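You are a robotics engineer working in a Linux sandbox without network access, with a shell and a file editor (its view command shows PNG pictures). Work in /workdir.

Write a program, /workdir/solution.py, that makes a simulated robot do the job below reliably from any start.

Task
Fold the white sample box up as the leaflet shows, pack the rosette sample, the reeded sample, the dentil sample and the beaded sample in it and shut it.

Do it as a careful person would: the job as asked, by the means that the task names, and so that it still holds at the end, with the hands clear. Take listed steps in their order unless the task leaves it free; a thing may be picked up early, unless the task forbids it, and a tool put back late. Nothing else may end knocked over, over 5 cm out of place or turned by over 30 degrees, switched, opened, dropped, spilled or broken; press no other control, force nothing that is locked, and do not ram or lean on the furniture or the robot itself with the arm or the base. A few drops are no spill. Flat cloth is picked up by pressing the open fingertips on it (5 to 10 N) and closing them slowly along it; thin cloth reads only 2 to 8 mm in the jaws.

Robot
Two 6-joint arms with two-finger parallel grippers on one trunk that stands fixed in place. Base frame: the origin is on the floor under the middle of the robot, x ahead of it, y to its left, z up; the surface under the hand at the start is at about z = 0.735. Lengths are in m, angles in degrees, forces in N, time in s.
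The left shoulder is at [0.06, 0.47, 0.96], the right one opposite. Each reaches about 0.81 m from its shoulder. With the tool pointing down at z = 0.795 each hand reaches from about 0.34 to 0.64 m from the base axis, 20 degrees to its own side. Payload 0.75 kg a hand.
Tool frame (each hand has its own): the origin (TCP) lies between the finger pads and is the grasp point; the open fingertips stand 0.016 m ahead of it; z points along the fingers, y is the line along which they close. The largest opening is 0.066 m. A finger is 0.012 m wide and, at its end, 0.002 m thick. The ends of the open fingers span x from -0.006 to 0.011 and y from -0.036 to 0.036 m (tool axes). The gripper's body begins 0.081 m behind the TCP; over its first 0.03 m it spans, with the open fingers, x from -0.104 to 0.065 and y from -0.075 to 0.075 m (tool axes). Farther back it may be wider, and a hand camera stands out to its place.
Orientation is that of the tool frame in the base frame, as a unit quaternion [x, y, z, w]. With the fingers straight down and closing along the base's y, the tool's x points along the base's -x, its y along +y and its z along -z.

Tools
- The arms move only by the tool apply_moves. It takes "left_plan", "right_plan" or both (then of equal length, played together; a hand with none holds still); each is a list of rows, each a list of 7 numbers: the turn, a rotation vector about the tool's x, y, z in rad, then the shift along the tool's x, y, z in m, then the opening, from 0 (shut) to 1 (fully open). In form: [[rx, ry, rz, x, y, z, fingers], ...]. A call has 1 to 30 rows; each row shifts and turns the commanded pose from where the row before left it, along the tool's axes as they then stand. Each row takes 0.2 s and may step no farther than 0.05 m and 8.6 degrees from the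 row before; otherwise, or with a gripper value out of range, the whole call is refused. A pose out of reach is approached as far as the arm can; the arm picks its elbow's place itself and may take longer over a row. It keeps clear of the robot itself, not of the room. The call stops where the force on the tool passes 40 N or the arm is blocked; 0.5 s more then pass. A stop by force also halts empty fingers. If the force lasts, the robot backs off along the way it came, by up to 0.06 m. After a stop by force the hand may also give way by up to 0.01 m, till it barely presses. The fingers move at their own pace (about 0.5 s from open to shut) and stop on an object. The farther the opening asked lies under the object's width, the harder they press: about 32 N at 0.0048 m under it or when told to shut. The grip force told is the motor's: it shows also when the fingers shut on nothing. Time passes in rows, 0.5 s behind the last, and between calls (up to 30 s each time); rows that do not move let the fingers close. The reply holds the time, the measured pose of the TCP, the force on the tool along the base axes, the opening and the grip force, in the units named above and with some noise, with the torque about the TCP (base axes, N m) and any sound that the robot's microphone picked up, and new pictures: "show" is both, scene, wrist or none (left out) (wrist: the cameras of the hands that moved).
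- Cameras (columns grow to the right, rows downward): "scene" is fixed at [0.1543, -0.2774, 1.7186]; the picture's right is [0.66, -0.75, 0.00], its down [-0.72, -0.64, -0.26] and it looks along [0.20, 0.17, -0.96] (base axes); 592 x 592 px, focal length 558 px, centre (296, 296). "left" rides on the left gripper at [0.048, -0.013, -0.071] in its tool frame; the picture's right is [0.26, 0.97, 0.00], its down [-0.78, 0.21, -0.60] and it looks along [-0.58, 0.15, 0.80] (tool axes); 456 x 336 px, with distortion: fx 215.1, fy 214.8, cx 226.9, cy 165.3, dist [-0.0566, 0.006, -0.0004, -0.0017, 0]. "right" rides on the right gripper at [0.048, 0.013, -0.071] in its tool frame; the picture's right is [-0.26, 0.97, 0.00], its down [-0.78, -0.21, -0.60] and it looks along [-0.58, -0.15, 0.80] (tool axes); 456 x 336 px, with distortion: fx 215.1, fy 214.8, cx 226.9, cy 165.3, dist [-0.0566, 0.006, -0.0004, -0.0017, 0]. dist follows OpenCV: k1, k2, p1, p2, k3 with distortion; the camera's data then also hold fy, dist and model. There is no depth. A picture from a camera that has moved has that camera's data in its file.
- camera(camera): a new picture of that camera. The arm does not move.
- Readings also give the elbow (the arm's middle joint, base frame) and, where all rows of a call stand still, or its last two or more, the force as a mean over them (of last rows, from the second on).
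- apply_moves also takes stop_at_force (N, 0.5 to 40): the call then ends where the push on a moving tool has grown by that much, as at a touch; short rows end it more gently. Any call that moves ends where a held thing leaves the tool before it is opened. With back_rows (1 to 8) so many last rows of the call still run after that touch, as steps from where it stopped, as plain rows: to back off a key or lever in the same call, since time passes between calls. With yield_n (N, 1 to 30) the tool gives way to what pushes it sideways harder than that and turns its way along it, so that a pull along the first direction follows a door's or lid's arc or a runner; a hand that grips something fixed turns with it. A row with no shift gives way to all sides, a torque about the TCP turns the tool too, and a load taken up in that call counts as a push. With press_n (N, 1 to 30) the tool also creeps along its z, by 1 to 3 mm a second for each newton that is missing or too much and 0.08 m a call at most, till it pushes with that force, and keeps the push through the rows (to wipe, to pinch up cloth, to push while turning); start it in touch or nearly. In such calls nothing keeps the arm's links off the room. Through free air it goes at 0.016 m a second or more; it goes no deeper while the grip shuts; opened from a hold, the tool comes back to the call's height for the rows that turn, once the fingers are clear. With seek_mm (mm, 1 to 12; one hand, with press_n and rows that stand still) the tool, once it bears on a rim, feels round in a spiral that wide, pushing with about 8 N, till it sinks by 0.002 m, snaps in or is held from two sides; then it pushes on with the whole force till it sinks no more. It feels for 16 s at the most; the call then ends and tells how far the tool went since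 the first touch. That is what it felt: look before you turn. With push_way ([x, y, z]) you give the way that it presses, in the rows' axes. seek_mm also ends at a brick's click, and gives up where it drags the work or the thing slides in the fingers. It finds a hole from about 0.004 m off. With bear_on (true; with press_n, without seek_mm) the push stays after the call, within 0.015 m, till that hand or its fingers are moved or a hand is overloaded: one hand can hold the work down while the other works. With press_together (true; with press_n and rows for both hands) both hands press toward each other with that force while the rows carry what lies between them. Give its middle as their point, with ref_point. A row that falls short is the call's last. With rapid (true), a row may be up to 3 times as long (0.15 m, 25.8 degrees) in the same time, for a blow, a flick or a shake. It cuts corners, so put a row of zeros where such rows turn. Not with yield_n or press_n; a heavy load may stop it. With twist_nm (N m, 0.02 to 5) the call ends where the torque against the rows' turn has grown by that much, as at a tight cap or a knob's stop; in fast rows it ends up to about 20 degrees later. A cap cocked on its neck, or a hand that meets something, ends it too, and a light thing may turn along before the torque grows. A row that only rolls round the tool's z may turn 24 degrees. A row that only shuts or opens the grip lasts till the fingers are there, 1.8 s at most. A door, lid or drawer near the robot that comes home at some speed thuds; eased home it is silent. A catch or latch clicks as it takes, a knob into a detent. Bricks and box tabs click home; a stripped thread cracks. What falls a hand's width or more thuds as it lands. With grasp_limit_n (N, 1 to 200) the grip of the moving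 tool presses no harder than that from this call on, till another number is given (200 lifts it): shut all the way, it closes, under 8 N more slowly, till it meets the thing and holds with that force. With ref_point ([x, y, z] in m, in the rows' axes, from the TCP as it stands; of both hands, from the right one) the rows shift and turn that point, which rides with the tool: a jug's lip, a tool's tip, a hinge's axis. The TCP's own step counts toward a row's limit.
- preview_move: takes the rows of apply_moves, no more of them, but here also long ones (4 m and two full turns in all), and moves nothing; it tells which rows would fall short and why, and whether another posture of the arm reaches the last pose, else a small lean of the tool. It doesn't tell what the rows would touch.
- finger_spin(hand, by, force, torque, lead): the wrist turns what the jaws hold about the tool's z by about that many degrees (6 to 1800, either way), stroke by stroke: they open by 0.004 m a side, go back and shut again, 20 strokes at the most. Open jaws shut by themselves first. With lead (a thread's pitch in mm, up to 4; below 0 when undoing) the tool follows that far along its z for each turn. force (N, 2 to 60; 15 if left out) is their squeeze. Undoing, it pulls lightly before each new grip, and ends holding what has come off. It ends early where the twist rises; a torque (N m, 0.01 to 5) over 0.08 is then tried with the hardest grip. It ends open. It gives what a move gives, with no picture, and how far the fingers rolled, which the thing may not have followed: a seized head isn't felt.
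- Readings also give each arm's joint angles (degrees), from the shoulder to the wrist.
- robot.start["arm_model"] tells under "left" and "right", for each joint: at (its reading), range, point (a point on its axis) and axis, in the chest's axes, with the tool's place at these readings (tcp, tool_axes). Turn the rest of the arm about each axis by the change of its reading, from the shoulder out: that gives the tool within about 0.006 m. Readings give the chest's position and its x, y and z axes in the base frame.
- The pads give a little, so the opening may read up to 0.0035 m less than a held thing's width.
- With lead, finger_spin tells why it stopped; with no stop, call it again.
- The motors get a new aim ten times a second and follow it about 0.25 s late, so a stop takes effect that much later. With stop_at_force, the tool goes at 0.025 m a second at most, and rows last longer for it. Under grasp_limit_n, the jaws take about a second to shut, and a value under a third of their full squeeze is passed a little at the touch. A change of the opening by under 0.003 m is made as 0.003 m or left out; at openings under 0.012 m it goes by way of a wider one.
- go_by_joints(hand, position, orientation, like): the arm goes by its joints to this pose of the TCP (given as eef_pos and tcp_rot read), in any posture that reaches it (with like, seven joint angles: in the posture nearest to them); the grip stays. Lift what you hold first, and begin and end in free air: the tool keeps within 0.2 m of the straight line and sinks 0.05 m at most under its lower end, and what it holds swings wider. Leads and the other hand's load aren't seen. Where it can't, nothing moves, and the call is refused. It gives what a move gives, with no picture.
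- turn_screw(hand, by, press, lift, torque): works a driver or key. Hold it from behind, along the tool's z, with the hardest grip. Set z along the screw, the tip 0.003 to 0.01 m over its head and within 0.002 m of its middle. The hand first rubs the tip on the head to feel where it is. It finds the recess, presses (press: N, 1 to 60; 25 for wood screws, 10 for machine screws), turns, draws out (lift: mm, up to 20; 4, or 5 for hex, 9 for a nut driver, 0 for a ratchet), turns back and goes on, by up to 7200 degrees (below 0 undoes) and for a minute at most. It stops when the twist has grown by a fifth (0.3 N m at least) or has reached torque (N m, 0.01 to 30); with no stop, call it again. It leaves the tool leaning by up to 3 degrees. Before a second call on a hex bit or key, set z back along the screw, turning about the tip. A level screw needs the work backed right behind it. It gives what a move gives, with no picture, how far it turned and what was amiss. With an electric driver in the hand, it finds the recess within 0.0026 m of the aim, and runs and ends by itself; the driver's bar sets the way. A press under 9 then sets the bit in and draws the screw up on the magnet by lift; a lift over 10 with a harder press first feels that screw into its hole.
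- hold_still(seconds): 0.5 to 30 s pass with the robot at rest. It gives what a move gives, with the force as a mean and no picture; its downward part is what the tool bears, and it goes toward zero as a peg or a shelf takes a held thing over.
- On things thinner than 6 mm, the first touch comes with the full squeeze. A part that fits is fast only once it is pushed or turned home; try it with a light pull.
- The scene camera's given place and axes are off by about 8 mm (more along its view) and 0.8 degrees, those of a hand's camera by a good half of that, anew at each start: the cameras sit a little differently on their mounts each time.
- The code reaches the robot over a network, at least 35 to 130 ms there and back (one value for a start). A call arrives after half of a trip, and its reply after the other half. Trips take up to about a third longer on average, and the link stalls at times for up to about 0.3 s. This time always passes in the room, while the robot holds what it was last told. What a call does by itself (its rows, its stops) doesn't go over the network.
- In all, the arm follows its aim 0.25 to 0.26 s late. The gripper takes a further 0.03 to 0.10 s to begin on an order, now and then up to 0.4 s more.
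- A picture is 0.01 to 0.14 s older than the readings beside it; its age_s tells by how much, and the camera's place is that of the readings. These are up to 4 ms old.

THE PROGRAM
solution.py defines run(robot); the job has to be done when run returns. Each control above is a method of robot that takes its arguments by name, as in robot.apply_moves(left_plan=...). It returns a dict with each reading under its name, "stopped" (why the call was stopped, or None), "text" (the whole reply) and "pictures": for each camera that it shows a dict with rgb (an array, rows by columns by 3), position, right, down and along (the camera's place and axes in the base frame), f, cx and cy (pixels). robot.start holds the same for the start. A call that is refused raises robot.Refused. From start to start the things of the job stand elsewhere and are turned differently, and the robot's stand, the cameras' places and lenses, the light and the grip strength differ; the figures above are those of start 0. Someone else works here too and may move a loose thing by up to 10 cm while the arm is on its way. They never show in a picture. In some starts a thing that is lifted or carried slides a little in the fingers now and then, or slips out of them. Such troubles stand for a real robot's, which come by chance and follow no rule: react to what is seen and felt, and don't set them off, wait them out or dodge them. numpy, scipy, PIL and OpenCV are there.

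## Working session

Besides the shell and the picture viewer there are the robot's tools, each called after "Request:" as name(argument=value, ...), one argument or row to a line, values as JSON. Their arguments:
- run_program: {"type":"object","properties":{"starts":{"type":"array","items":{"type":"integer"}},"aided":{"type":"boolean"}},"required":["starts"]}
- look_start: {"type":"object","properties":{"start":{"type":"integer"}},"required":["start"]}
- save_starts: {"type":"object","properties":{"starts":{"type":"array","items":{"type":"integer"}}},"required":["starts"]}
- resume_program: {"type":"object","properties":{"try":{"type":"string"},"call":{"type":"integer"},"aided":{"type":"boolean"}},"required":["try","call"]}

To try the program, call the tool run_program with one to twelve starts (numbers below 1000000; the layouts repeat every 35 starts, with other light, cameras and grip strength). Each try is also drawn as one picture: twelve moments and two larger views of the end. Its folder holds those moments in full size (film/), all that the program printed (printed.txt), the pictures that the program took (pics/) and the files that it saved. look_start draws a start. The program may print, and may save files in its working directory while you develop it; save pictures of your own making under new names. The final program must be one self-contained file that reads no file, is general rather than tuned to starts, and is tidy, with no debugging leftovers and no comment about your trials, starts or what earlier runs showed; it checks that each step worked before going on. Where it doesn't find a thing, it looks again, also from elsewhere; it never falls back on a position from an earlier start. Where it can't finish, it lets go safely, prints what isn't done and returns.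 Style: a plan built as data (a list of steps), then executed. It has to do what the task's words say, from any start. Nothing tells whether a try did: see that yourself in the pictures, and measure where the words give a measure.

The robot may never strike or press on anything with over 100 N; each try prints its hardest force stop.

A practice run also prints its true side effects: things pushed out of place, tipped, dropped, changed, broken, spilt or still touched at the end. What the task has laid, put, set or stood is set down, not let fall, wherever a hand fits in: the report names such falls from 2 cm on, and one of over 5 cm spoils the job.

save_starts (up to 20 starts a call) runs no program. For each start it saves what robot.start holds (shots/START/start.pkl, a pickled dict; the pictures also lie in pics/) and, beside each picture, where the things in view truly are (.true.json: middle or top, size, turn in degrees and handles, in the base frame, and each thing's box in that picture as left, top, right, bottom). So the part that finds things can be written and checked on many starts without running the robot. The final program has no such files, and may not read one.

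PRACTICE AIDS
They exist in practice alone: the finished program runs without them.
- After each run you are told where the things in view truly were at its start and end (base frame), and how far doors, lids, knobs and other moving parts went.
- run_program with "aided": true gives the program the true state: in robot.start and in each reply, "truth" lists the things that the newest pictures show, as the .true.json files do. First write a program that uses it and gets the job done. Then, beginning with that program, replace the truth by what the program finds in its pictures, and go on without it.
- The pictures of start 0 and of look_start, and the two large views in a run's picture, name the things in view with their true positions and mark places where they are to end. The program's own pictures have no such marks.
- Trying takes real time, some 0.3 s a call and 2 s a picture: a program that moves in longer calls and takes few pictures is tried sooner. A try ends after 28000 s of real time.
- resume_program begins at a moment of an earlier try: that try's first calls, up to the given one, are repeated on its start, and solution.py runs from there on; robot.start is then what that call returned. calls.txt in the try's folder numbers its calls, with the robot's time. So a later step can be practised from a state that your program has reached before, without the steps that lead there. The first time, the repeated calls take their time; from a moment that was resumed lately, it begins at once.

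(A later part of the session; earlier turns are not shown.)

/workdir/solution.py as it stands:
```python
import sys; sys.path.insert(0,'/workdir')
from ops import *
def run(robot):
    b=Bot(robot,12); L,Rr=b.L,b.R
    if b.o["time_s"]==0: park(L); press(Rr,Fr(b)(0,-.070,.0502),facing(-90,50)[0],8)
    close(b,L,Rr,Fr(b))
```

```bash
cd /workdir; cat vis.py; cat cal3.py; cat mock.py; head -30 mot.py; cat last.sh; cat runs/022*/solution.py; cat runs/023*/solution.py
```

```text
import numpy as np, cv2
from scipy.spatial.transform import Rotation as R
from scipy.optimize import least_squares
from scipy import ndimage as ndi
HALF=np.array([(0,-.170),(.034,-.170),(.035,-.173),(.067,-.173),(.068,-.170),(.0865,-.170),(.089,-.1252),(.089,-.1187),(.0925,-.1187),(.0925,-.069),
 (.0955,-.069),(.0955,-.1272),(.128,-.1272),(.1378,-.1075),(.1378,-.068),(.1395,-.068),(.1395,.068),(.1378,.068),(.1378,.103),(.128,.1225),(.0955,.1225),(.0955,.069),
 (.0925,.069),(.0925,.1184),(.0885,.1184),(.0885,.124),(.096,.126),(.104,.1312),(.1115,.1398),(.1183,.150),(.1275,.1675),(.1275,.230),(.0885,.245),(.0885,.252),(.083,.252),(.072,.290),(0,.290)])
OUT=np.vstack([HALF,HALF[::-1][1:-1]*[-1,1]])
def camR(c): return np.array([c['right'],c['down'],c['along']]).T
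def projq(c,q):
    z=np.maximum(q[...,2],1e-3); x=q[...,0]/z; y=q[...,1]/z
    if 'dist' in c:
        k1,k2,p1,p2,k3=c['dist']; r=np.minimum(x*x+y*y,4); f=1+k1*r+k2*r*r+k3*r**3
        x,y=x*f+2*p1*x*y+p2*(r+2*x*x),y*f+p1*(r+2*y*y)+2*p2*x*y
    return np.stack([c['f']*x+c['cx']-0.5,c.get('fy',c['f'])*y+c['cy']-0.5],-1)
def proj(c,P,pose=None):
    p,Rm=pose if pose is not None else (np.array(c['position']),camR(c))
    return projq(c,(P-p)@Rm)
def boxpts(uv,cen,yaw,z=0.738):
    a=np.radians(yaw); return np.c_[cen[0]+uv[:,0]*np.cos(a)-uv[:,1]*np.sin(a),cen[1]+uv[:,0]*np.sin(a)+uv[:,1]*np.cos(a),np.full(len(uv),z)]
def dense(poly,step=0.004):
    P=[];N=[]
    for a,b in zip(poly,np.roll(poly,-1,0)):
        L=np.linalg.norm(b-a); n=max(1,int(L/step)); t=(np.arange(n)+.5)/n
        P.append(a+t[:,None]*(b-a)); N.append(np.tile([(b-a)[1]/L,-(b-a)[0]/L],(n,1)))
    return np.vstack(P),np.vstack(N)
SLOTS=[np.array([(.032,-.0628),(.068,-.0628),(.068,-.0672),(.032,-.0672)])*[s,1] for s in (1,-1)]
SLOTS[1]=SLOTS[1][::-1]
def model(out=OUT,slots=SLOTS,step=0.001):
    a=[dense(p,step) for p in [out]+slots]
    return np.vstack([x[0] for x in a]),np.vstack([x[1] for x in a])
def edges(rgb):
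    "subpixel card/wood edge points with outward normals"
    f=cv2.GaussianBlur(rgb.astype(np.float32),(0,0),0.8)
    B=f[...,2]; gx=cv2.Sobel(B,cv2.CV_32F,1,0)/8; gy=cv2.Sobel(B,cv2.CV_32F,0,1)/8; m=np.hypot(gx,gy)
    y,x=np.nonzero((m>4)&(m>0.06*B)); k=(x>4)&(y>4)&(x<B.shape[1]-5)&(y<B.shape[0]-5); x,y=x[k],y[k]
    n=-np.c_[gx[y,x],gy[y,x]]/m[y,x][:,None]; P=np.c_[x,y].astype(float)
    S=lambda im,d:ndi.map_coordinates(im,(P+d*n)[:,::-1].T,order=1)
    a,b,c=S(m,-1),m[y,x],S(m,1); k=(b>=a)&(b>c)
    off=0.5*(a-c)/np.minimum(a-2*b+c,-1e-6); P=(P+off[:,None]*n)[k]; n=n[k]
    ratio=(B+2)/(f[...,0]+2)
    ins=S(ratio,-3); out=np.minimum(np.minimum(S(ratio,2),S(ratio,3)),S(ratio,4)); 
    k=(ins>0.72)&(out<0.72*ins)&(S(B,-3)>60)&(S(f[...,0],3)>45)
    return P[k],n[k]
from scipy.spatial import cKDTree
def icp(c,E,MP,MN,pose,sched=(25,15,8,5,3,2,1.5,1.5),prior=(0.01,0.06)):
    P,n=E; p0,R0=pose; x=np.zeros(6)
    po=lambda x:(p0+x[:3],R.from_rotvec(x[3:]).as_matrix()@R0)
    T=np.c_[-MN[:,1],MN[:,0],MN[:,2]*0]
    for s in sched:
      for it in range(2):
        a=proj(c,MP,po(x)); t=proj(c,MP+T*1e-4,po(x))-a; t/=np.linalg.norm(t,axis=1)[:,None]+1e-12
        nn=np.c_[-t[:,1],t[:,0]]; o=proj(c,MP+MN*1e-4,po(x))-a; nn*=np.sign((nn*o).sum(1))[:,None]
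        w=s*1.5+4
        d,j=cKDTree(np.c_[a,nn*w]).query(np.c_[P,n*w]); k=d<2*s+3; j=j[k]
        if k.sum()<20: return None
        f=lambda x:((proj(c,MP[j],po(x))-P[k])*nn[j]).sum(1)
        r=f(x); J=np.stack([(f(x+1e-5*e)-r)/1e-5 for e in np.eye(6)],1)
        W=1/(1+(r/(s/2))**2)/(s/2)**2/10; Pr=np.diag([prior[0]**-2]*3+[prior[1]**-2]*3)
        H=J.T@(J*W[:,None])+Pr; x=x-np.linalg.solve(H,J.T@(W*r)+Pr@x)
    return dict(pose=po(x),x=x,n=int((abs(r)<1).sum()),rms=np.sqrt(np.mean(np.minimum(r*r,4))),H=H,j=j,P=P[k],nn=nn[j],r=r)
import pickle,sys
from vis import *
from kin import *
np.set_printoptions(precision=2,suppress=True,linewidth=200)
res=pickle.load(open('cal1.pkl','rb'))
def skew(a): return np.array([[0,-a[2],a[1]],[a[2],0,-a[0]],[-a[1],a[0],0]])
def grav(arm,q):
    p,Rm,A,P=arm.fk(q,True)
    ms=[(1,0.8,P[1]+(P[2]-P[1])*0.7),(2,0.35,P[2]+(P[3]-P[2])*.5),(3,0.4,P[4]-(P[4]-P[3])*.4),(4,0.12,P[5]),(5,0.6,p-Rm[:,2]*0.11-Rm[:,0]*0.025)]
    t=np.zeros(6)
    for j in range(6):
        for k,m,c in ms:
            if k>=j: t[j]+=A[j]@np.cross(c-P[j],[0,0,-9.81*m])
    return t
for run in ['004_start0','004_start12']:
  L=pickle.load(open(f'/workdir/runs/{run}/log.pkl','rb')); cen=np.array(L[0]['truth'][0]['centre'])
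  for h in('left','right'):
   arm=Arm(L[0],h)
   for use in [('o',),('o','g'),('o','b'),('o','g','b'),('o','g','s')]:
    Js=[];Hs=[];xs=[]
    for (r,i,hh),f in res.items():
        if r!=run or hh!=h or f['n']<250: continue
        o=L[i]; c=o['pictures'][h]; q=qof(o,h); p,Rm,A,P=arm.fk(q,True); cp=np.array(c['position'])
        Jq=np.vstack([np.cross(A,cp-P).T,A.T])
        Z=np.zeros((3,3)); Jm=np.block([[Rm,Z],[Z,Rm]])
        Jb=np.array([[1,0,0,0,0,0],[0,1,0,0,0,0],[0,0,1,0,0,0],np.r_[np.cross([0,0,1],cp-cen),0,0,1]]).T
        dq=np.sign(q-qof(L[i-1],h)); g=grav(arm,q)
        F={'o':Jq,'g':Jq*g,'b':Jq*dq,'s':Jq*np.tanh(g/0.05)}
        Js.append(np.hstack([Jm*([.004]*3+[.01]*3),Jb*[.001,.001,.0005,.006]]+[F[u]*{'o':.02,'g':.02,'b':.01,'s':.01}[u] for u in use]))
        Pr=np.diag([0.01**-2]*3+[0.06**-2]*3); H=f['H']-Pr+1e-3*Pr; x=np.linalg.solve(H,f['H']@f['x'])
        C=np.linalg.inv(H)+np.diag([.0003**2]*3+[.001**2]*3)
        Hs.append(np.linalg.inv(C)); xs.append(x)
    N=np.eye(Js[0].shape[1])+sum(J.T@H@J for J,H in zip(Js,Hs)); th=np.linalg.solve(N,sum(J.T@H@x for J,H,x in zip(Js,Hs,xs)))
    chi=[(x-J@th)@H@(x-J@th) for J,H,x in zip(Js,Hs,xs)]
    print(run[4:],h,use,'chi',np.round(np.mean(chi),1),np.round(np.median(chi),1),'mount',th[:3]*4,np.degrees(th[3:6]*.01),*[np.degrees(th[10+6*k:16+6*k]*{'o':.02,'g':.02,'b':.01,'s':.01}[u]) for k,u in enumerate(use)])
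import sys,pickle,json,runpy,os,numpy as np,copy
sys.path.insert(0,'/workdir')
from kin import *
import traceback
from scipy.spatial import cKDTree
from mot import CAL
def grid(x,y,z,d=.012): return np.array([(a,b,c) for a in np.linspace(*x,int((x[1]-x[0])/d)+2) for b in np.linspace(*y,int((y[1]-y[0])/d)+2) for c in np.linspace(*z,int((z[1]-z[0])/d)+2)])
BODY=np.vstack([grid((-.03,.03),(-.075,.075),(-.111,-.081)),grid((-.104,-.03),(-.025,.025),(-.135,-.085)),grid((.035,.065),(-.028,.028),(-.09,-.06)),grid((-.035,.035),(-.04,.04),(-.23,-.11),.02)])
FING=np.array([(.0035+a*(.005+.22*t),b*(.002+.32*t),.016-t) for t in np.arange(0,.098,.012) for a in(-1,0,1) for b in(0,1)]); NF=2*len(FING)
def cloud(arm,q,op):
    p,Rm=arm.fk(q); F=FING+[0,op/2,0]; return p+np.vstack([F,F*[1,-1,1],BODY])@Rm.T
class Mock:
    class Refused(Exception): pass
    def __init__(s,k):
        s.start=pickle.load(open(f'/workdir/shots/{k}/start.pkl','rb'))
        T={}
        for c in('scene','left','right'):
            for t in json.load(open(f'/workdir/shots/{k}/pics/000_{c}.true.json'))['things']: T[t["name"]]=t
        s.start['truth']=list(T.values()); s.o=dict(s.start); s.arm={h:Arm(s.start,h) for h in('left','right')}
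        s.cloud={}; s.off={h:np.radians(CAL.get((k,h),[[0]*6])[0]) for h in s.arm}
        s.q={h:qof(s.start,h) for h in s.arm}
        if len(sys.argv)>2:
            x,y,a=map(float,sys.argv[2:5]); s.start['truth']=[dict(T['white sample box'],centre=[x,y,.736],yaw=a)]+[t for n,t in T.items() if 'box' not in n]; s.o=dict(s.start)
    def apply_moves(s,**kw):
        s.o=dict(s.o)
        s.n=getattr(s,'n',0)+1; worst={}
        for h in s.arm:
            rows=kw.get(h+'_plan')
            if not rows: continue
            assert len(rows)<=30
            p,Rm=s.arm[h].fk(s.q[h])
            for r in rows:
                assert np.linalg.norm(r[3:6])<=.05 and np.linalg.norm(r[:3])<=np.radians(8.6) and 0<=r[6]<=1
                p=p+Rm@r[3:6]; Rm=Rm@R.from_rotvec(r[:3]).as_matrix(); s.q[h],e=s.arm[h].ik(p,Rm,s.q[h])
                s.cloud[h]=C=cloud(s.arm[h],s.q[h]+s.off[h],r[6]*.066); other=s.cloud.get('left' if h=='right' else 'right')
                d={'slab':np.maximum(C[:,0]-.18,C[:,2]-.833).min(),'table':C[NF:,2].min()-.735}
                if other is not None and len(kw.get('left_plan',[]))*len(kw.get('right_plan',[]))==0: d['hands']=cKDTree(other).query(C)[0].min()-.008
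                for k,v in d.items(): worst[k]=min(v,worst.get(k,1))
            s.o[h+'_eef_pos']=list(p); s.o[h+'_tcp_rot']=list(R.from_matrix(Rm).as_quat()); s.o[h+'_opening']=r[6]*.066
            s.o[h+'_joint angles']=list(np.insert(np.degrees(s.q[h]),2,0))
        bad={k:round(v*1e3) for k,v in worst.items() if v<.012}
        if bad:
            fr=[f for f in traceback.extract_stack() if f.filename.endswith(('solution.py','ops.py'))]
            print('call',s.n,bad,[f'{f.name}:{f.lineno}' for f in fr][:4])
        return s.o
    def camera(s,**k): return s.o
    def hold_still(s,**k): return s.o
if __name__=='__main__':
    os.makedirs('/tmp/mock',exist_ok=True); os.chdir('/tmp/mock')
    runpy.run_path('/workdir/solution.py')['run'](Mock(int(sys.argv[1]))); print('mock ok')
import numpy as np, pickle, cv2
from scipy.spatial.transform import Rotation as R, Slerp
from kin import *
import vis
np.set_printoptions(precision=4,suppress=True,linewidth=170)
TZ=0.735
def Rz(a): return rodr([0,0,1],np.radians(a))
def Ry(a): return rodr([0,1,0],np.radians(a))
def Rx(a): return rodr([1,0,0],np.radians(a))
DOWN=np.diag([-1.,1,-1])
DEAD=np.radians([.17,1.03,.45,.2,.3,.25])
KP=np.array([150,140,200,40,80,20.])
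CAL={(12,'left'):([-0.4,0.21,-0.51,1.05,0.48,1.98],[3.8,0.91,-2.95],[0.13,0.07,-0.49]),
(12,'right'):([1.14,0.11,-0.16,-3.12,0.04,0.09],[-1.81,-1.96,1.79],[-0.12,0.13,0.06]),
(0,'left'):([0.31,0.02,-0.12,0.32,-1.01,0.59],[-5.02,-0.98,3.9],[-0.12,-0.18,-0.09]),
(0,'right'):([-0.33,-0.06,0.25,-0.9,1.17,0.8],[1.27,-1.56,-1.61],[0.1,0.2,0.22])}
class Hand:
    def __init__(s,B,h,start,k):
        s.B=B;s.h=h;s.arm=Arm(start,h); s.off=np.radians(CAL[k,h][0])
        s.qc=qof(start,h); s.qd=s.qc.copy(); s.s=np.zeros(6); s.bias=np.zeros(6); s.g=1.;s.nb=0
        s.cp=np.array(start[h+'_eef_pos']); s.cR=s.arm.fk(s.qc)[1]
    def q(s): return qof(s.B.o,s.h)
    def pose(s):
        q=s.q(); p,Rm=s.arm.fk(q+s.off); return p+(np.array(s.B.o[s.h+'_eef_pos'])-s.arm.fk(q)[0])*0.0,Rm
    def want(s): return s.arm.fk(s.qd+s.off)
    def plan(s,way,step=0.02,ang=6):
        "way: list of (p,R,g,F[,n]) true TCP poses -> rows"
        rows=[]; p0,R0=s.want(); g0=s.g
        for w in way:
            p,Rm,g,F=w[:4]; dr=R.from_matrix(R0.T@Rm).as_rotvec()
D=$(ls -d /workdir/runs/* | tail -1); cut -c1-${1:-200} $D/log.txt; grep -A12 Traceback $D/printed.txt; echo $D
import sys; sys.path.insert(0,'/workdir')
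from ops import *
def run(robot):
    b=Bot(robot,12); L,Rr=b.L,b.R; H=Rr
    f=Fr(b); A=facing(f.yaw-90,0)[0]; s=facing(f.yaw-90,0)[1]
    b.log(H.at(s)-f(.025,-.0715),H.at(-s)-f(.025,-.0715))
    X=lambda a,z:f(.025,-.0715+a,z)
    H.go(W(X(-.0015,.022),A,.026,s,n=2),grasp_limit_n=200); H.rep('open')
    H.go(W(X(-.0015,.009),A,.026,s,n=5,F=(0,0,-3))); H.rep('down'); b.log(H.at(s)-f(.025,-.0715),H.at(-s)-f(.025,-.0715))
    H.go(W(X(-.0015,.009),A,.018,s,n=2),W(X(-.0015,.009),A,.0095,s,n=4,g=0)); H.rep('squeeze'); b.wait(3); H.rep('held'); b.log(H.at(s)-f(.025,-.0715),H.at(-s)-f(.025,-.0715))
    b.look('right')
    P=X(.00325,.01); H.go(W(P,A,.03,n=3),W(P+up(.06),A,.03,n=3)); H.rep('free')
import sys; sys.path.insert(0,'/workdir')
from ops import *
def run(robot):
    b=Bot(robot,12); L,Rr=b.L,b.R; H=Rr
    f=Fr(b); A=facing(f.yaw-90,0)[0]
    b.log(b.o['text'][:1500]); b.log(list(b.o))
    X=lambda a,z:f(.0,-.0715+a,z)
    H.go(W(X(-.01,.08),A,.066)); b.look('right')
    press(H,X(.005,.0515),aim(f.yaw+180),10); b.log(b.o['text'][:300]); b.log(H.at()-X(0,0))
    H.go(W(X(.005,.0515),aim(f.yaw+180),F=(0,0,-20),n=4)); H.rep('20'); b.log(H.at()-X(0,0))
    lift(H); H.rep('free'); H.travel(W(X(-.01,.09),A,.066));  b.look('right')
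```

```bash
cd /workdir; ls runs; ls runs/030_start12 runs/030_start12/pics | head -40; ls shots/12 shots/12/pics; cat shots/12/pics/*scene.true.json | head -150
```

```text
003_start0
004_start0
004_start12
005_start12
006_start12
007_start12
008_start12
009_start12
010_start12
011_start12
012_start12
013_start12
014_start12
015_start12
016_start12
017_start12
018_start12
019_start12
020_start12
021_start12
022_start12
023_start12
024_start12
025_start12
026_start12
027_start12
028_start12
029_start12
030_start12
runs/030_start12:
calls.txt
film
film.png
log.txt
pics
printed.txt
solution.py
state.pkl

runs/030_start12/pics:
445_scene.json
445_scene.png
shots/12:
pics
start.pkl

shots/12/pics:
000_left.json
000_left.png
000_left.true.json
000_right.json
000_right.png
000_right.true.json
000_scene.json
000_scene.png
000_scene.true.json
{"time_s": 0.0, "things": [{"name": "white sample box", "centre": [0.343, 0.053, 0.736], "size": [0.183, 0.143, 0.003], "yaw": -99.0, "tilt": 0, "foot_top_z": [0.735, 0.738], "box": [255, 326, 377, 424]}, {"name": "rosette sample", "centre": [0.308, -0.267, 0.748], "size": [0.044, 0.044, 0.017], "yaw": -66.0, "tilt": 0, "foot_top_z": [0.739, 0.756], "box": [370, 261, 391, 278]}, {"name": "white sample box inside", "top": [0.344, 0.053, 0.738], "size": [0.156, 0.106], "yaw": -99.0}, {"name": "reeded sample", "centre": [0.344, -0.349, 0.748], "size": [0.056, 0.036, 0.018], "yaw": -62.0, "tilt": 0, "foot_top_z": [0.739, 0.757], "box": [363, 241, 382, 256]}, {"name": "dentil sample", "centre": [0.384, -0.233, 0.748], "size": [0.056, 0.036, 0.018], "yaw": -71.0, "tilt": 0, "foot_top_z": [0.739, 0.757], "box": [334, 260, 352, 282]}, {"name": "beaded sample", "centre": [0.421, -0.315, 0.748], "size": [0.056, 0.036, 0.018], "yaw": -63.0, "tilt":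 0, "foot_top_z": [0.739, 0.757], "box": [328, 239, 347, 259]}, {"name": "white sample box right side", "centre": [0.325, -0.061, 0.736], "moves": "turns", "axis": [-0.99, 0.16, 0.0], "pivot": [0.328, -0.037, 0.736], "now": 0.0, "shut_open": [90.0, 0.0], "box": [309, 313, 385, 350]}, {"name": "white sample box right front ear", "centre": [0.228, -0.045, 0.736], "handles": [[0.207, -0.038, 0.736]], "moves": "turns", "axis": [0.16, 0.99, 0.0], "pivot": [0.257, -0.051, 0.736], "now": -0.0, "shut_open": [90.0, 0.0], "box": [377, 335, 414, 361]}, {"name": "white sample box front wall", "centre": [0.249, 0.068, 0.736], "moves": "turns", "axis": [0.16, 0.99, 0.0], "pivot": [0.272, 0.064, 0.736], "now": -0.0, "shut_open": [90.0, 0.0], "box": [332, 351, 403, 437]}, {"name": "white sample box wall top", "centre": [0.222, 0.072, 0.736], "moves": "turns", "axis": [0.16, 0.99, 0.0], "pivot": [0.226, 0.072, 0.736], "now": -0.0, "shut_open": [90.0, 0.0], "box": [361, 361, 405, 437]}, {"name": "white sample box inner wall", "centre": [0.196, 0.076, 0.736], "handles": [[0.181, 0.079, 0.736]], "moves": "turns", "axis": [0.16, 0.99, 0.0], "pivot": [0.219, 0.073, 0.736], "now": 0.0, "shut_open": [90.0, 0.0], "box": [365, 362, 418, 448]}, {"name": "white sample box right back ear", "centre": [0.418, -0.076, 0.736], "handles": [[0.439, -0.075, 0.736]], "moves": "turns", "axis": [-0.16, -0.99, 0.0], "pivot": [0.392, -0.072, 0.736], "now": 0.0, "shut_open": [90.0, 0.0], "box": [286, 308, 320, 326]}, {"name": "sample tray", "centre": [0.364, -0.291, 0.741], "size": [0.21, 0.2, 0.012], "yaw": -66.0, "tilt": 0, "foot_top_z": [0.735, 0.747], "box": [311, 235, 413, 293]}, {"name": "white sample box back wall", "centre": [0.437, 0.038, 0.736], "moves": "turns", "axis": [-0.16, -0.99, 0.0], "pivot": [0.413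, 0.042, 0.736], "now": -0.0, "shut_open": [90.0, 0.0], "box": [232, 318, 307, 391]}, {"name": "white sample box left side", "centre": [0.361, 0.167, 0.736], "moves": "turns", "axis": [0.99, -0.16, 0.0], "pivot": [0.357, 0.143, 0.736], "now": 0.0, "shut_open": [90.0, 0.0], "box": [240, 391, 330, 446]}, {"name": "white sample box left front ear", "centre": [0.265, 0.182, 0.736], "handles": [[0.241, 0.176, 0.736]], "moves": "turns", "axis": [0.16, 0.99, 0.0], "pivot": [0.294, 0.178, 0.736], "now": -0.0, "shut_open": [90.0, 0.0], "box": [317, 424, 365, 457]}]}
```

View /workdir/start0/pics/000_scene.png

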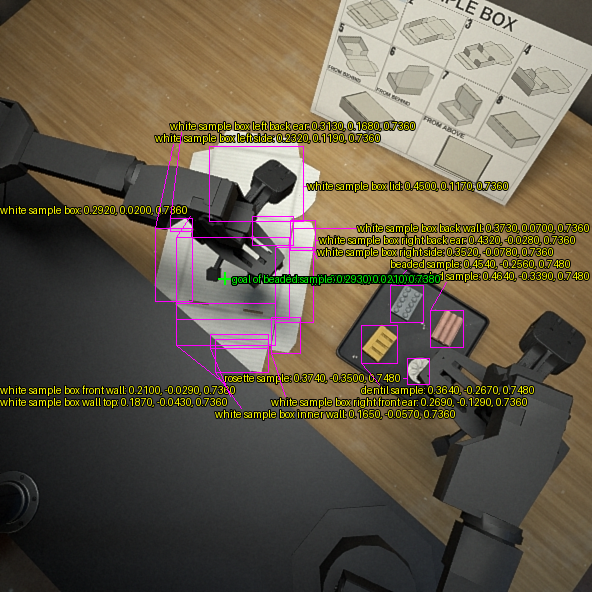

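```bash
cd /workdir; cat tile.py; python3 tile.py v/all_scene.png 0.42 7 $(for k in $(seq 0 34); do echo shots/$k/pics/000_scene.png; done); python3 tile.py v/all_left.png 0.55 7 $(for k in $(seq 0 34); do echo shots/$k/pics/000_left.png; done); python3 - <<'E'
import pickle,json,numpy as np
for k in range(35):
    s=pickle.load(open(f'shots/{k}/start.pkl','rb')); T={}
    for c in('scene','left','right'):
        for t in json.load(open(f'shots/{k}/pics/000_{c}.true.json'))['things']: T[t['name']]=t
    b=T.get('white sample box'); t=T.get('sample tray'); c=s['pictures']['scene']
    print(k,b and (b['centre'][:2],b['yaw']),t and (t['centre'][:2],t['yaw']),np.round(c['position'],2),np.round(c['along'],2),round(c['f']),np.round(s['left_eef_pos'],2),np.round(s['right_eef_pos'],2))
E
```

```text
import sys,cv2,numpy as np
# tile.py out scale cols files...
out,sc,cols=sys.argv[1],float(sys.argv[2]),int(sys.argv[3])
ims=[]
for f in sys.argv[4:]:
    im=cv2.imread(f); im=cv2.resize(im,None,fx=sc,fy=sc,interpolation=cv2.INTER_CUBIC if sc>1 else cv2.INTER_AREA)
    cv2.putText(im,f.split('/')[-1][:-4],(4,14),0,0.5,(0,0,255),1); ims.append(im)
H=max(i.shape[0] for i in ims);W=max(i.shape[1] for i in ims)
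rows=-(-len(ims)//cols); m=np.zeros((rows*H,cols*W,3),np.uint8)
for k,i in enumerate(ims): m[k//cols*H:k//cols*H+i.shape[0],k%cols*W:k%cols*W+i.shape[1]]=i
cv2.imwrite(out,m)
0 ([0.292, 0.02], -59.0) None [ 0.15 -0.28  1.72] [ 0.2   0.18 -0.96] 558 [ 0.29 -0.03  0.94] [ 0.29 -0.4   1.07]
1 ([0.336, 0.112], -79.0) ([0.436, -0.213], -57.0) [ 0.2  -1.05  1.54] [ 0.18  0.81 -0.56] 813 [0.35 0.07 1.01] [ 0.38 -0.32  1.03]
2 ([0.396, 0.16], -19.0) ([0.337, -0.211], 69.0) [-0.02  0.7   1.45] [ 0.36 -0.65 -0.66] 610 [0.41 0.1  0.96] [ 0.34 -0.24  1.03]
3 ([0.451, 0.098], -20.0) ([0.488, -0.257], 115.0) [0.38 0.59 1.56] [ 0.15 -0.58 -0.8 ] 551 [0.35 0.06 0.98] [ 0.38 -0.26  1.05]
4 ([0.317, 0.262], -116.0) ([0.323, -0.089], -121.0) [ 0.27 -0.62  1.43] [ 0.13  0.74 -0.66] 591 [0.32 0.16 1.07] [ 0.34 -0.09  1.02]
5 ([0.247, 0.18], -103.0) ([0.318, -0.165], 140.0) [0.3  0.66 1.54] [ 0.11 -0.64 -0.76] 512 [0.33 0.13 0.99] [ 0.37 -0.19  1.  ]
6 ([0.287, 0.162], -77.0) ([0.376, -0.149], 168.0) [ 0.51 -0.99  1.61] [-0.08  0.77 -0.63] 675 [0.33 0.13 1.02] [ 0.33 -0.13  1.02]
7 ([0.383, 0.249], -41.0) ([0.342, -0.201], -1.0) [0.35 0.74 1.55] [ 0.07 -0.63 -0.77] 542 [0.33 0.14 0.99] [ 0.32 -0.14  1.04]
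8 ([0.413, 0.265], -42.0) ([0.443, -0.124], -111.0) [0.23 0.77 1.49] [ 0.29 -0.62 -0.73] 526 [0.28 0.09 1.06] [ 0.37 -0.2   1.02]
9 ([0.328, 0.186], -109.0) ([0.347, -0.112], -49.0) [0.34 0.73 1.45] [ 0.06 -0.66 -0.75] 498 [0.37 0.19 1.  ] [ 0.33 -0.13  1.01]
10 ([0.387, 0.155], -64.0) ([0.369, -0.19], 70.0) [0.31 0.62 1.53] [ 0.16 -0.6  -0.78] 503 [0.34 0.1  1.01] [ 0.36 -0.21  0.99]
11 ([0.332, 0.145], -68.0) None [0.08 0.7  1.41] [ 0.28 -0.72 -0.63] 598 [0.35 0.07 0.99] [ 0.39 -0.25  1.06]
12 ([0.343, 0.053], -99.0) ([0.364, -0.291], -66.0) [0.16 0.62 1.37] [ 0.29 -0.74 -0.6 ] 501 [ 0.29 -0.03  0.94] [ 0.31 -0.35  0.98]
13 ([0.331, 0.17], -38.0) None [ 0.06 -0.3   1.62] [ 0.34  0.37 -0.86] 506 [0.34 0.1  0.97] [ 0.41 -0.3   1.06]
14 ([0.454, 0.181], 14.0) ([0.517, -0.165], 63.0) [0.07 0.7  1.43] [ 0.49 -0.53 -0.69] 592 [0.28 0.08 1.05] [ 0.37 -0.2   1.04]
15 ([0.338, 0.189], -75.0) None [0.11 0.64 1.49] [ 0.36 -0.59 -0.73] 487 [0.37 0.19 0.98] [ 0.32 -0.16  1.07]
16 ([0.478, 0.208], 13.0) ([0.439, -0.151], 171.0) [-0.09 -0.32  1.5 ] [ 0.58  0.46 -0.68] 707 [0.33 0.12 1.01] [ 0.31 -0.17  1.05]
17 ([0.36, 0.097], -13.0) ([0.406, -0.255], -51.0) [-0.58 -1.44  2.08] [ 0.45  0.69 -0.57] 813 [0.35 0.07 0.97] [ 0.4  -0.34  0.98]
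18 ([0.38, 0.211], -8.0) ([0.331, -0.227], 124.0) [-0.07 -0.41  1.5 ] [ 0.5   0.47 -0.73] 524 [0.29 0.05 1.06] [ 0.45 -0.32  1.03]
19 ([0.472, 0.16], -28.0) ([0.421, -0.267], -114.0) [ 0.46 -0.73  1.48] [-0.02  0.73 -0.68] 457 [0.35 0.06 0.99] [ 0.36 -0.22  1.05]
20 ([0.365, 0.241], 144.0) ([0.429, -0.152], 13.0) [-0.03 -0.2   1.55] [ 0.51  0.39 -0.76] 519 [0.37 0.19 1.  ] [ 0.34 -0.1   0.99]
21 ([0.319, 0.192], -100.0) ([0.413, -0.112], -58.0) [0.14 0.64 1.46] [ 0.31 -0.61 -0.73] 559 [0.33 0.13 0.99] [ 0.34 -0.11  1.02]
22 ([0.294, 0.191], -96.0) ([0.387, -0.163], -3.0) [ 0.32 -0.52  1.52] [ 0.08  0.64 -0.77] 536 [0.33 0.14 1.01] [ 0.42 -0.24  0.98]
23 ([0.369, 0.241], -46.0) ([0.358, -0.153], 103.0) [0.21 0.73 1.52] [ 0.14 -0.61 -0.78] 632 [0.36 0.21 1.04] [ 0.34 -0.11  1.05]
24 ([0.372, 0.086], -26.0) None [ 0.56 -0.84  1.38] [-0.21  0.79 -0.58] 510 [0.35 0.06 0.98] [ 0.38 -0.31  1.04]
25 ([0.368, 0.043], -11.0) ([0.394, -0.271], 11.0) [ 0.36 -1.02  1.57] [ 0.08  0.77 -0.63] 813 [0.35 0.04 1.01] [ 0.43 -0.33  1.  ]
26 ([0.322, 0.071], -53.0) ([0.422, -0.274], -55.0) [-0.02  0.46  1.49] [ 0.46 -0.53 -0.71] 493 [ 0.35 -0.    0.99] [ 0.32 -0.35  1.05]
27 ([0.302, 0.226], -88.0) None [-0.1  -0.42  1.87] [ 0.37  0.46 -0.81] 813 [0.36 0.21 1.  ] [ 0.29 -0.05  1.07]
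28 ([0.432, 0.167], -9.0) ([0.398, -0.196], 92.0) [-0.08 -0.51  1.85] [ 0.42  0.43 -0.8 ] 813 [0.33 0.12 0.98] [ 0.32 -0.14  1.02]
29 ([0.362, 0.154], -126.0) ([0.469, -0.239], -172.0) [-0.08 -0.41  1.56] [ 0.5  0.5 -0.7] 604 [0.28 0.06 1.05] [ 0.43 -0.39  0.99]
30 ([0.333, 0.149], -10.0) ([0.328, -0.256], 152.0) [ 0.3  -0.57  1.62] [ 0.09  0.54 -0.84] 615 [0.29 0.03 1.05] [ 0.42 -0.26  1.01]
31 ([0.35, 0.092], -70.0) None [-0.55 -1.24  2.24] [ 0.45  0.59 -0.67] 813 [0.34 0.1  1.  ] [ 0.35 -0.22  1.06]
32 ([0.395, 0.126], -11.0) ([0.409, -0.21], 97.0) [ 0.3 -1.3  1.8] [ 0.07  0.79 -0.61] 813 [0.35 0.03 0.98] [ 0.42 -0.3   0.97]
33 ([0.358, 0.204], -53.0) ([0.318, -0.139], 72.0) [-0.15 -0.4   1.89] [ 0.4   0.43 -0.81] 813 [0.32 0.15 1.05] [ 0.27 -0.11  1.07]
34 ([0.356, 0.064], -63.0) ([0.483, -0.268], -91.0) [0.56 0.49 1.62] [-0.11 -0.56 -0.82] 475 [0.29 0.04 1.06] [ 0.4  -0.39  1.03]
```

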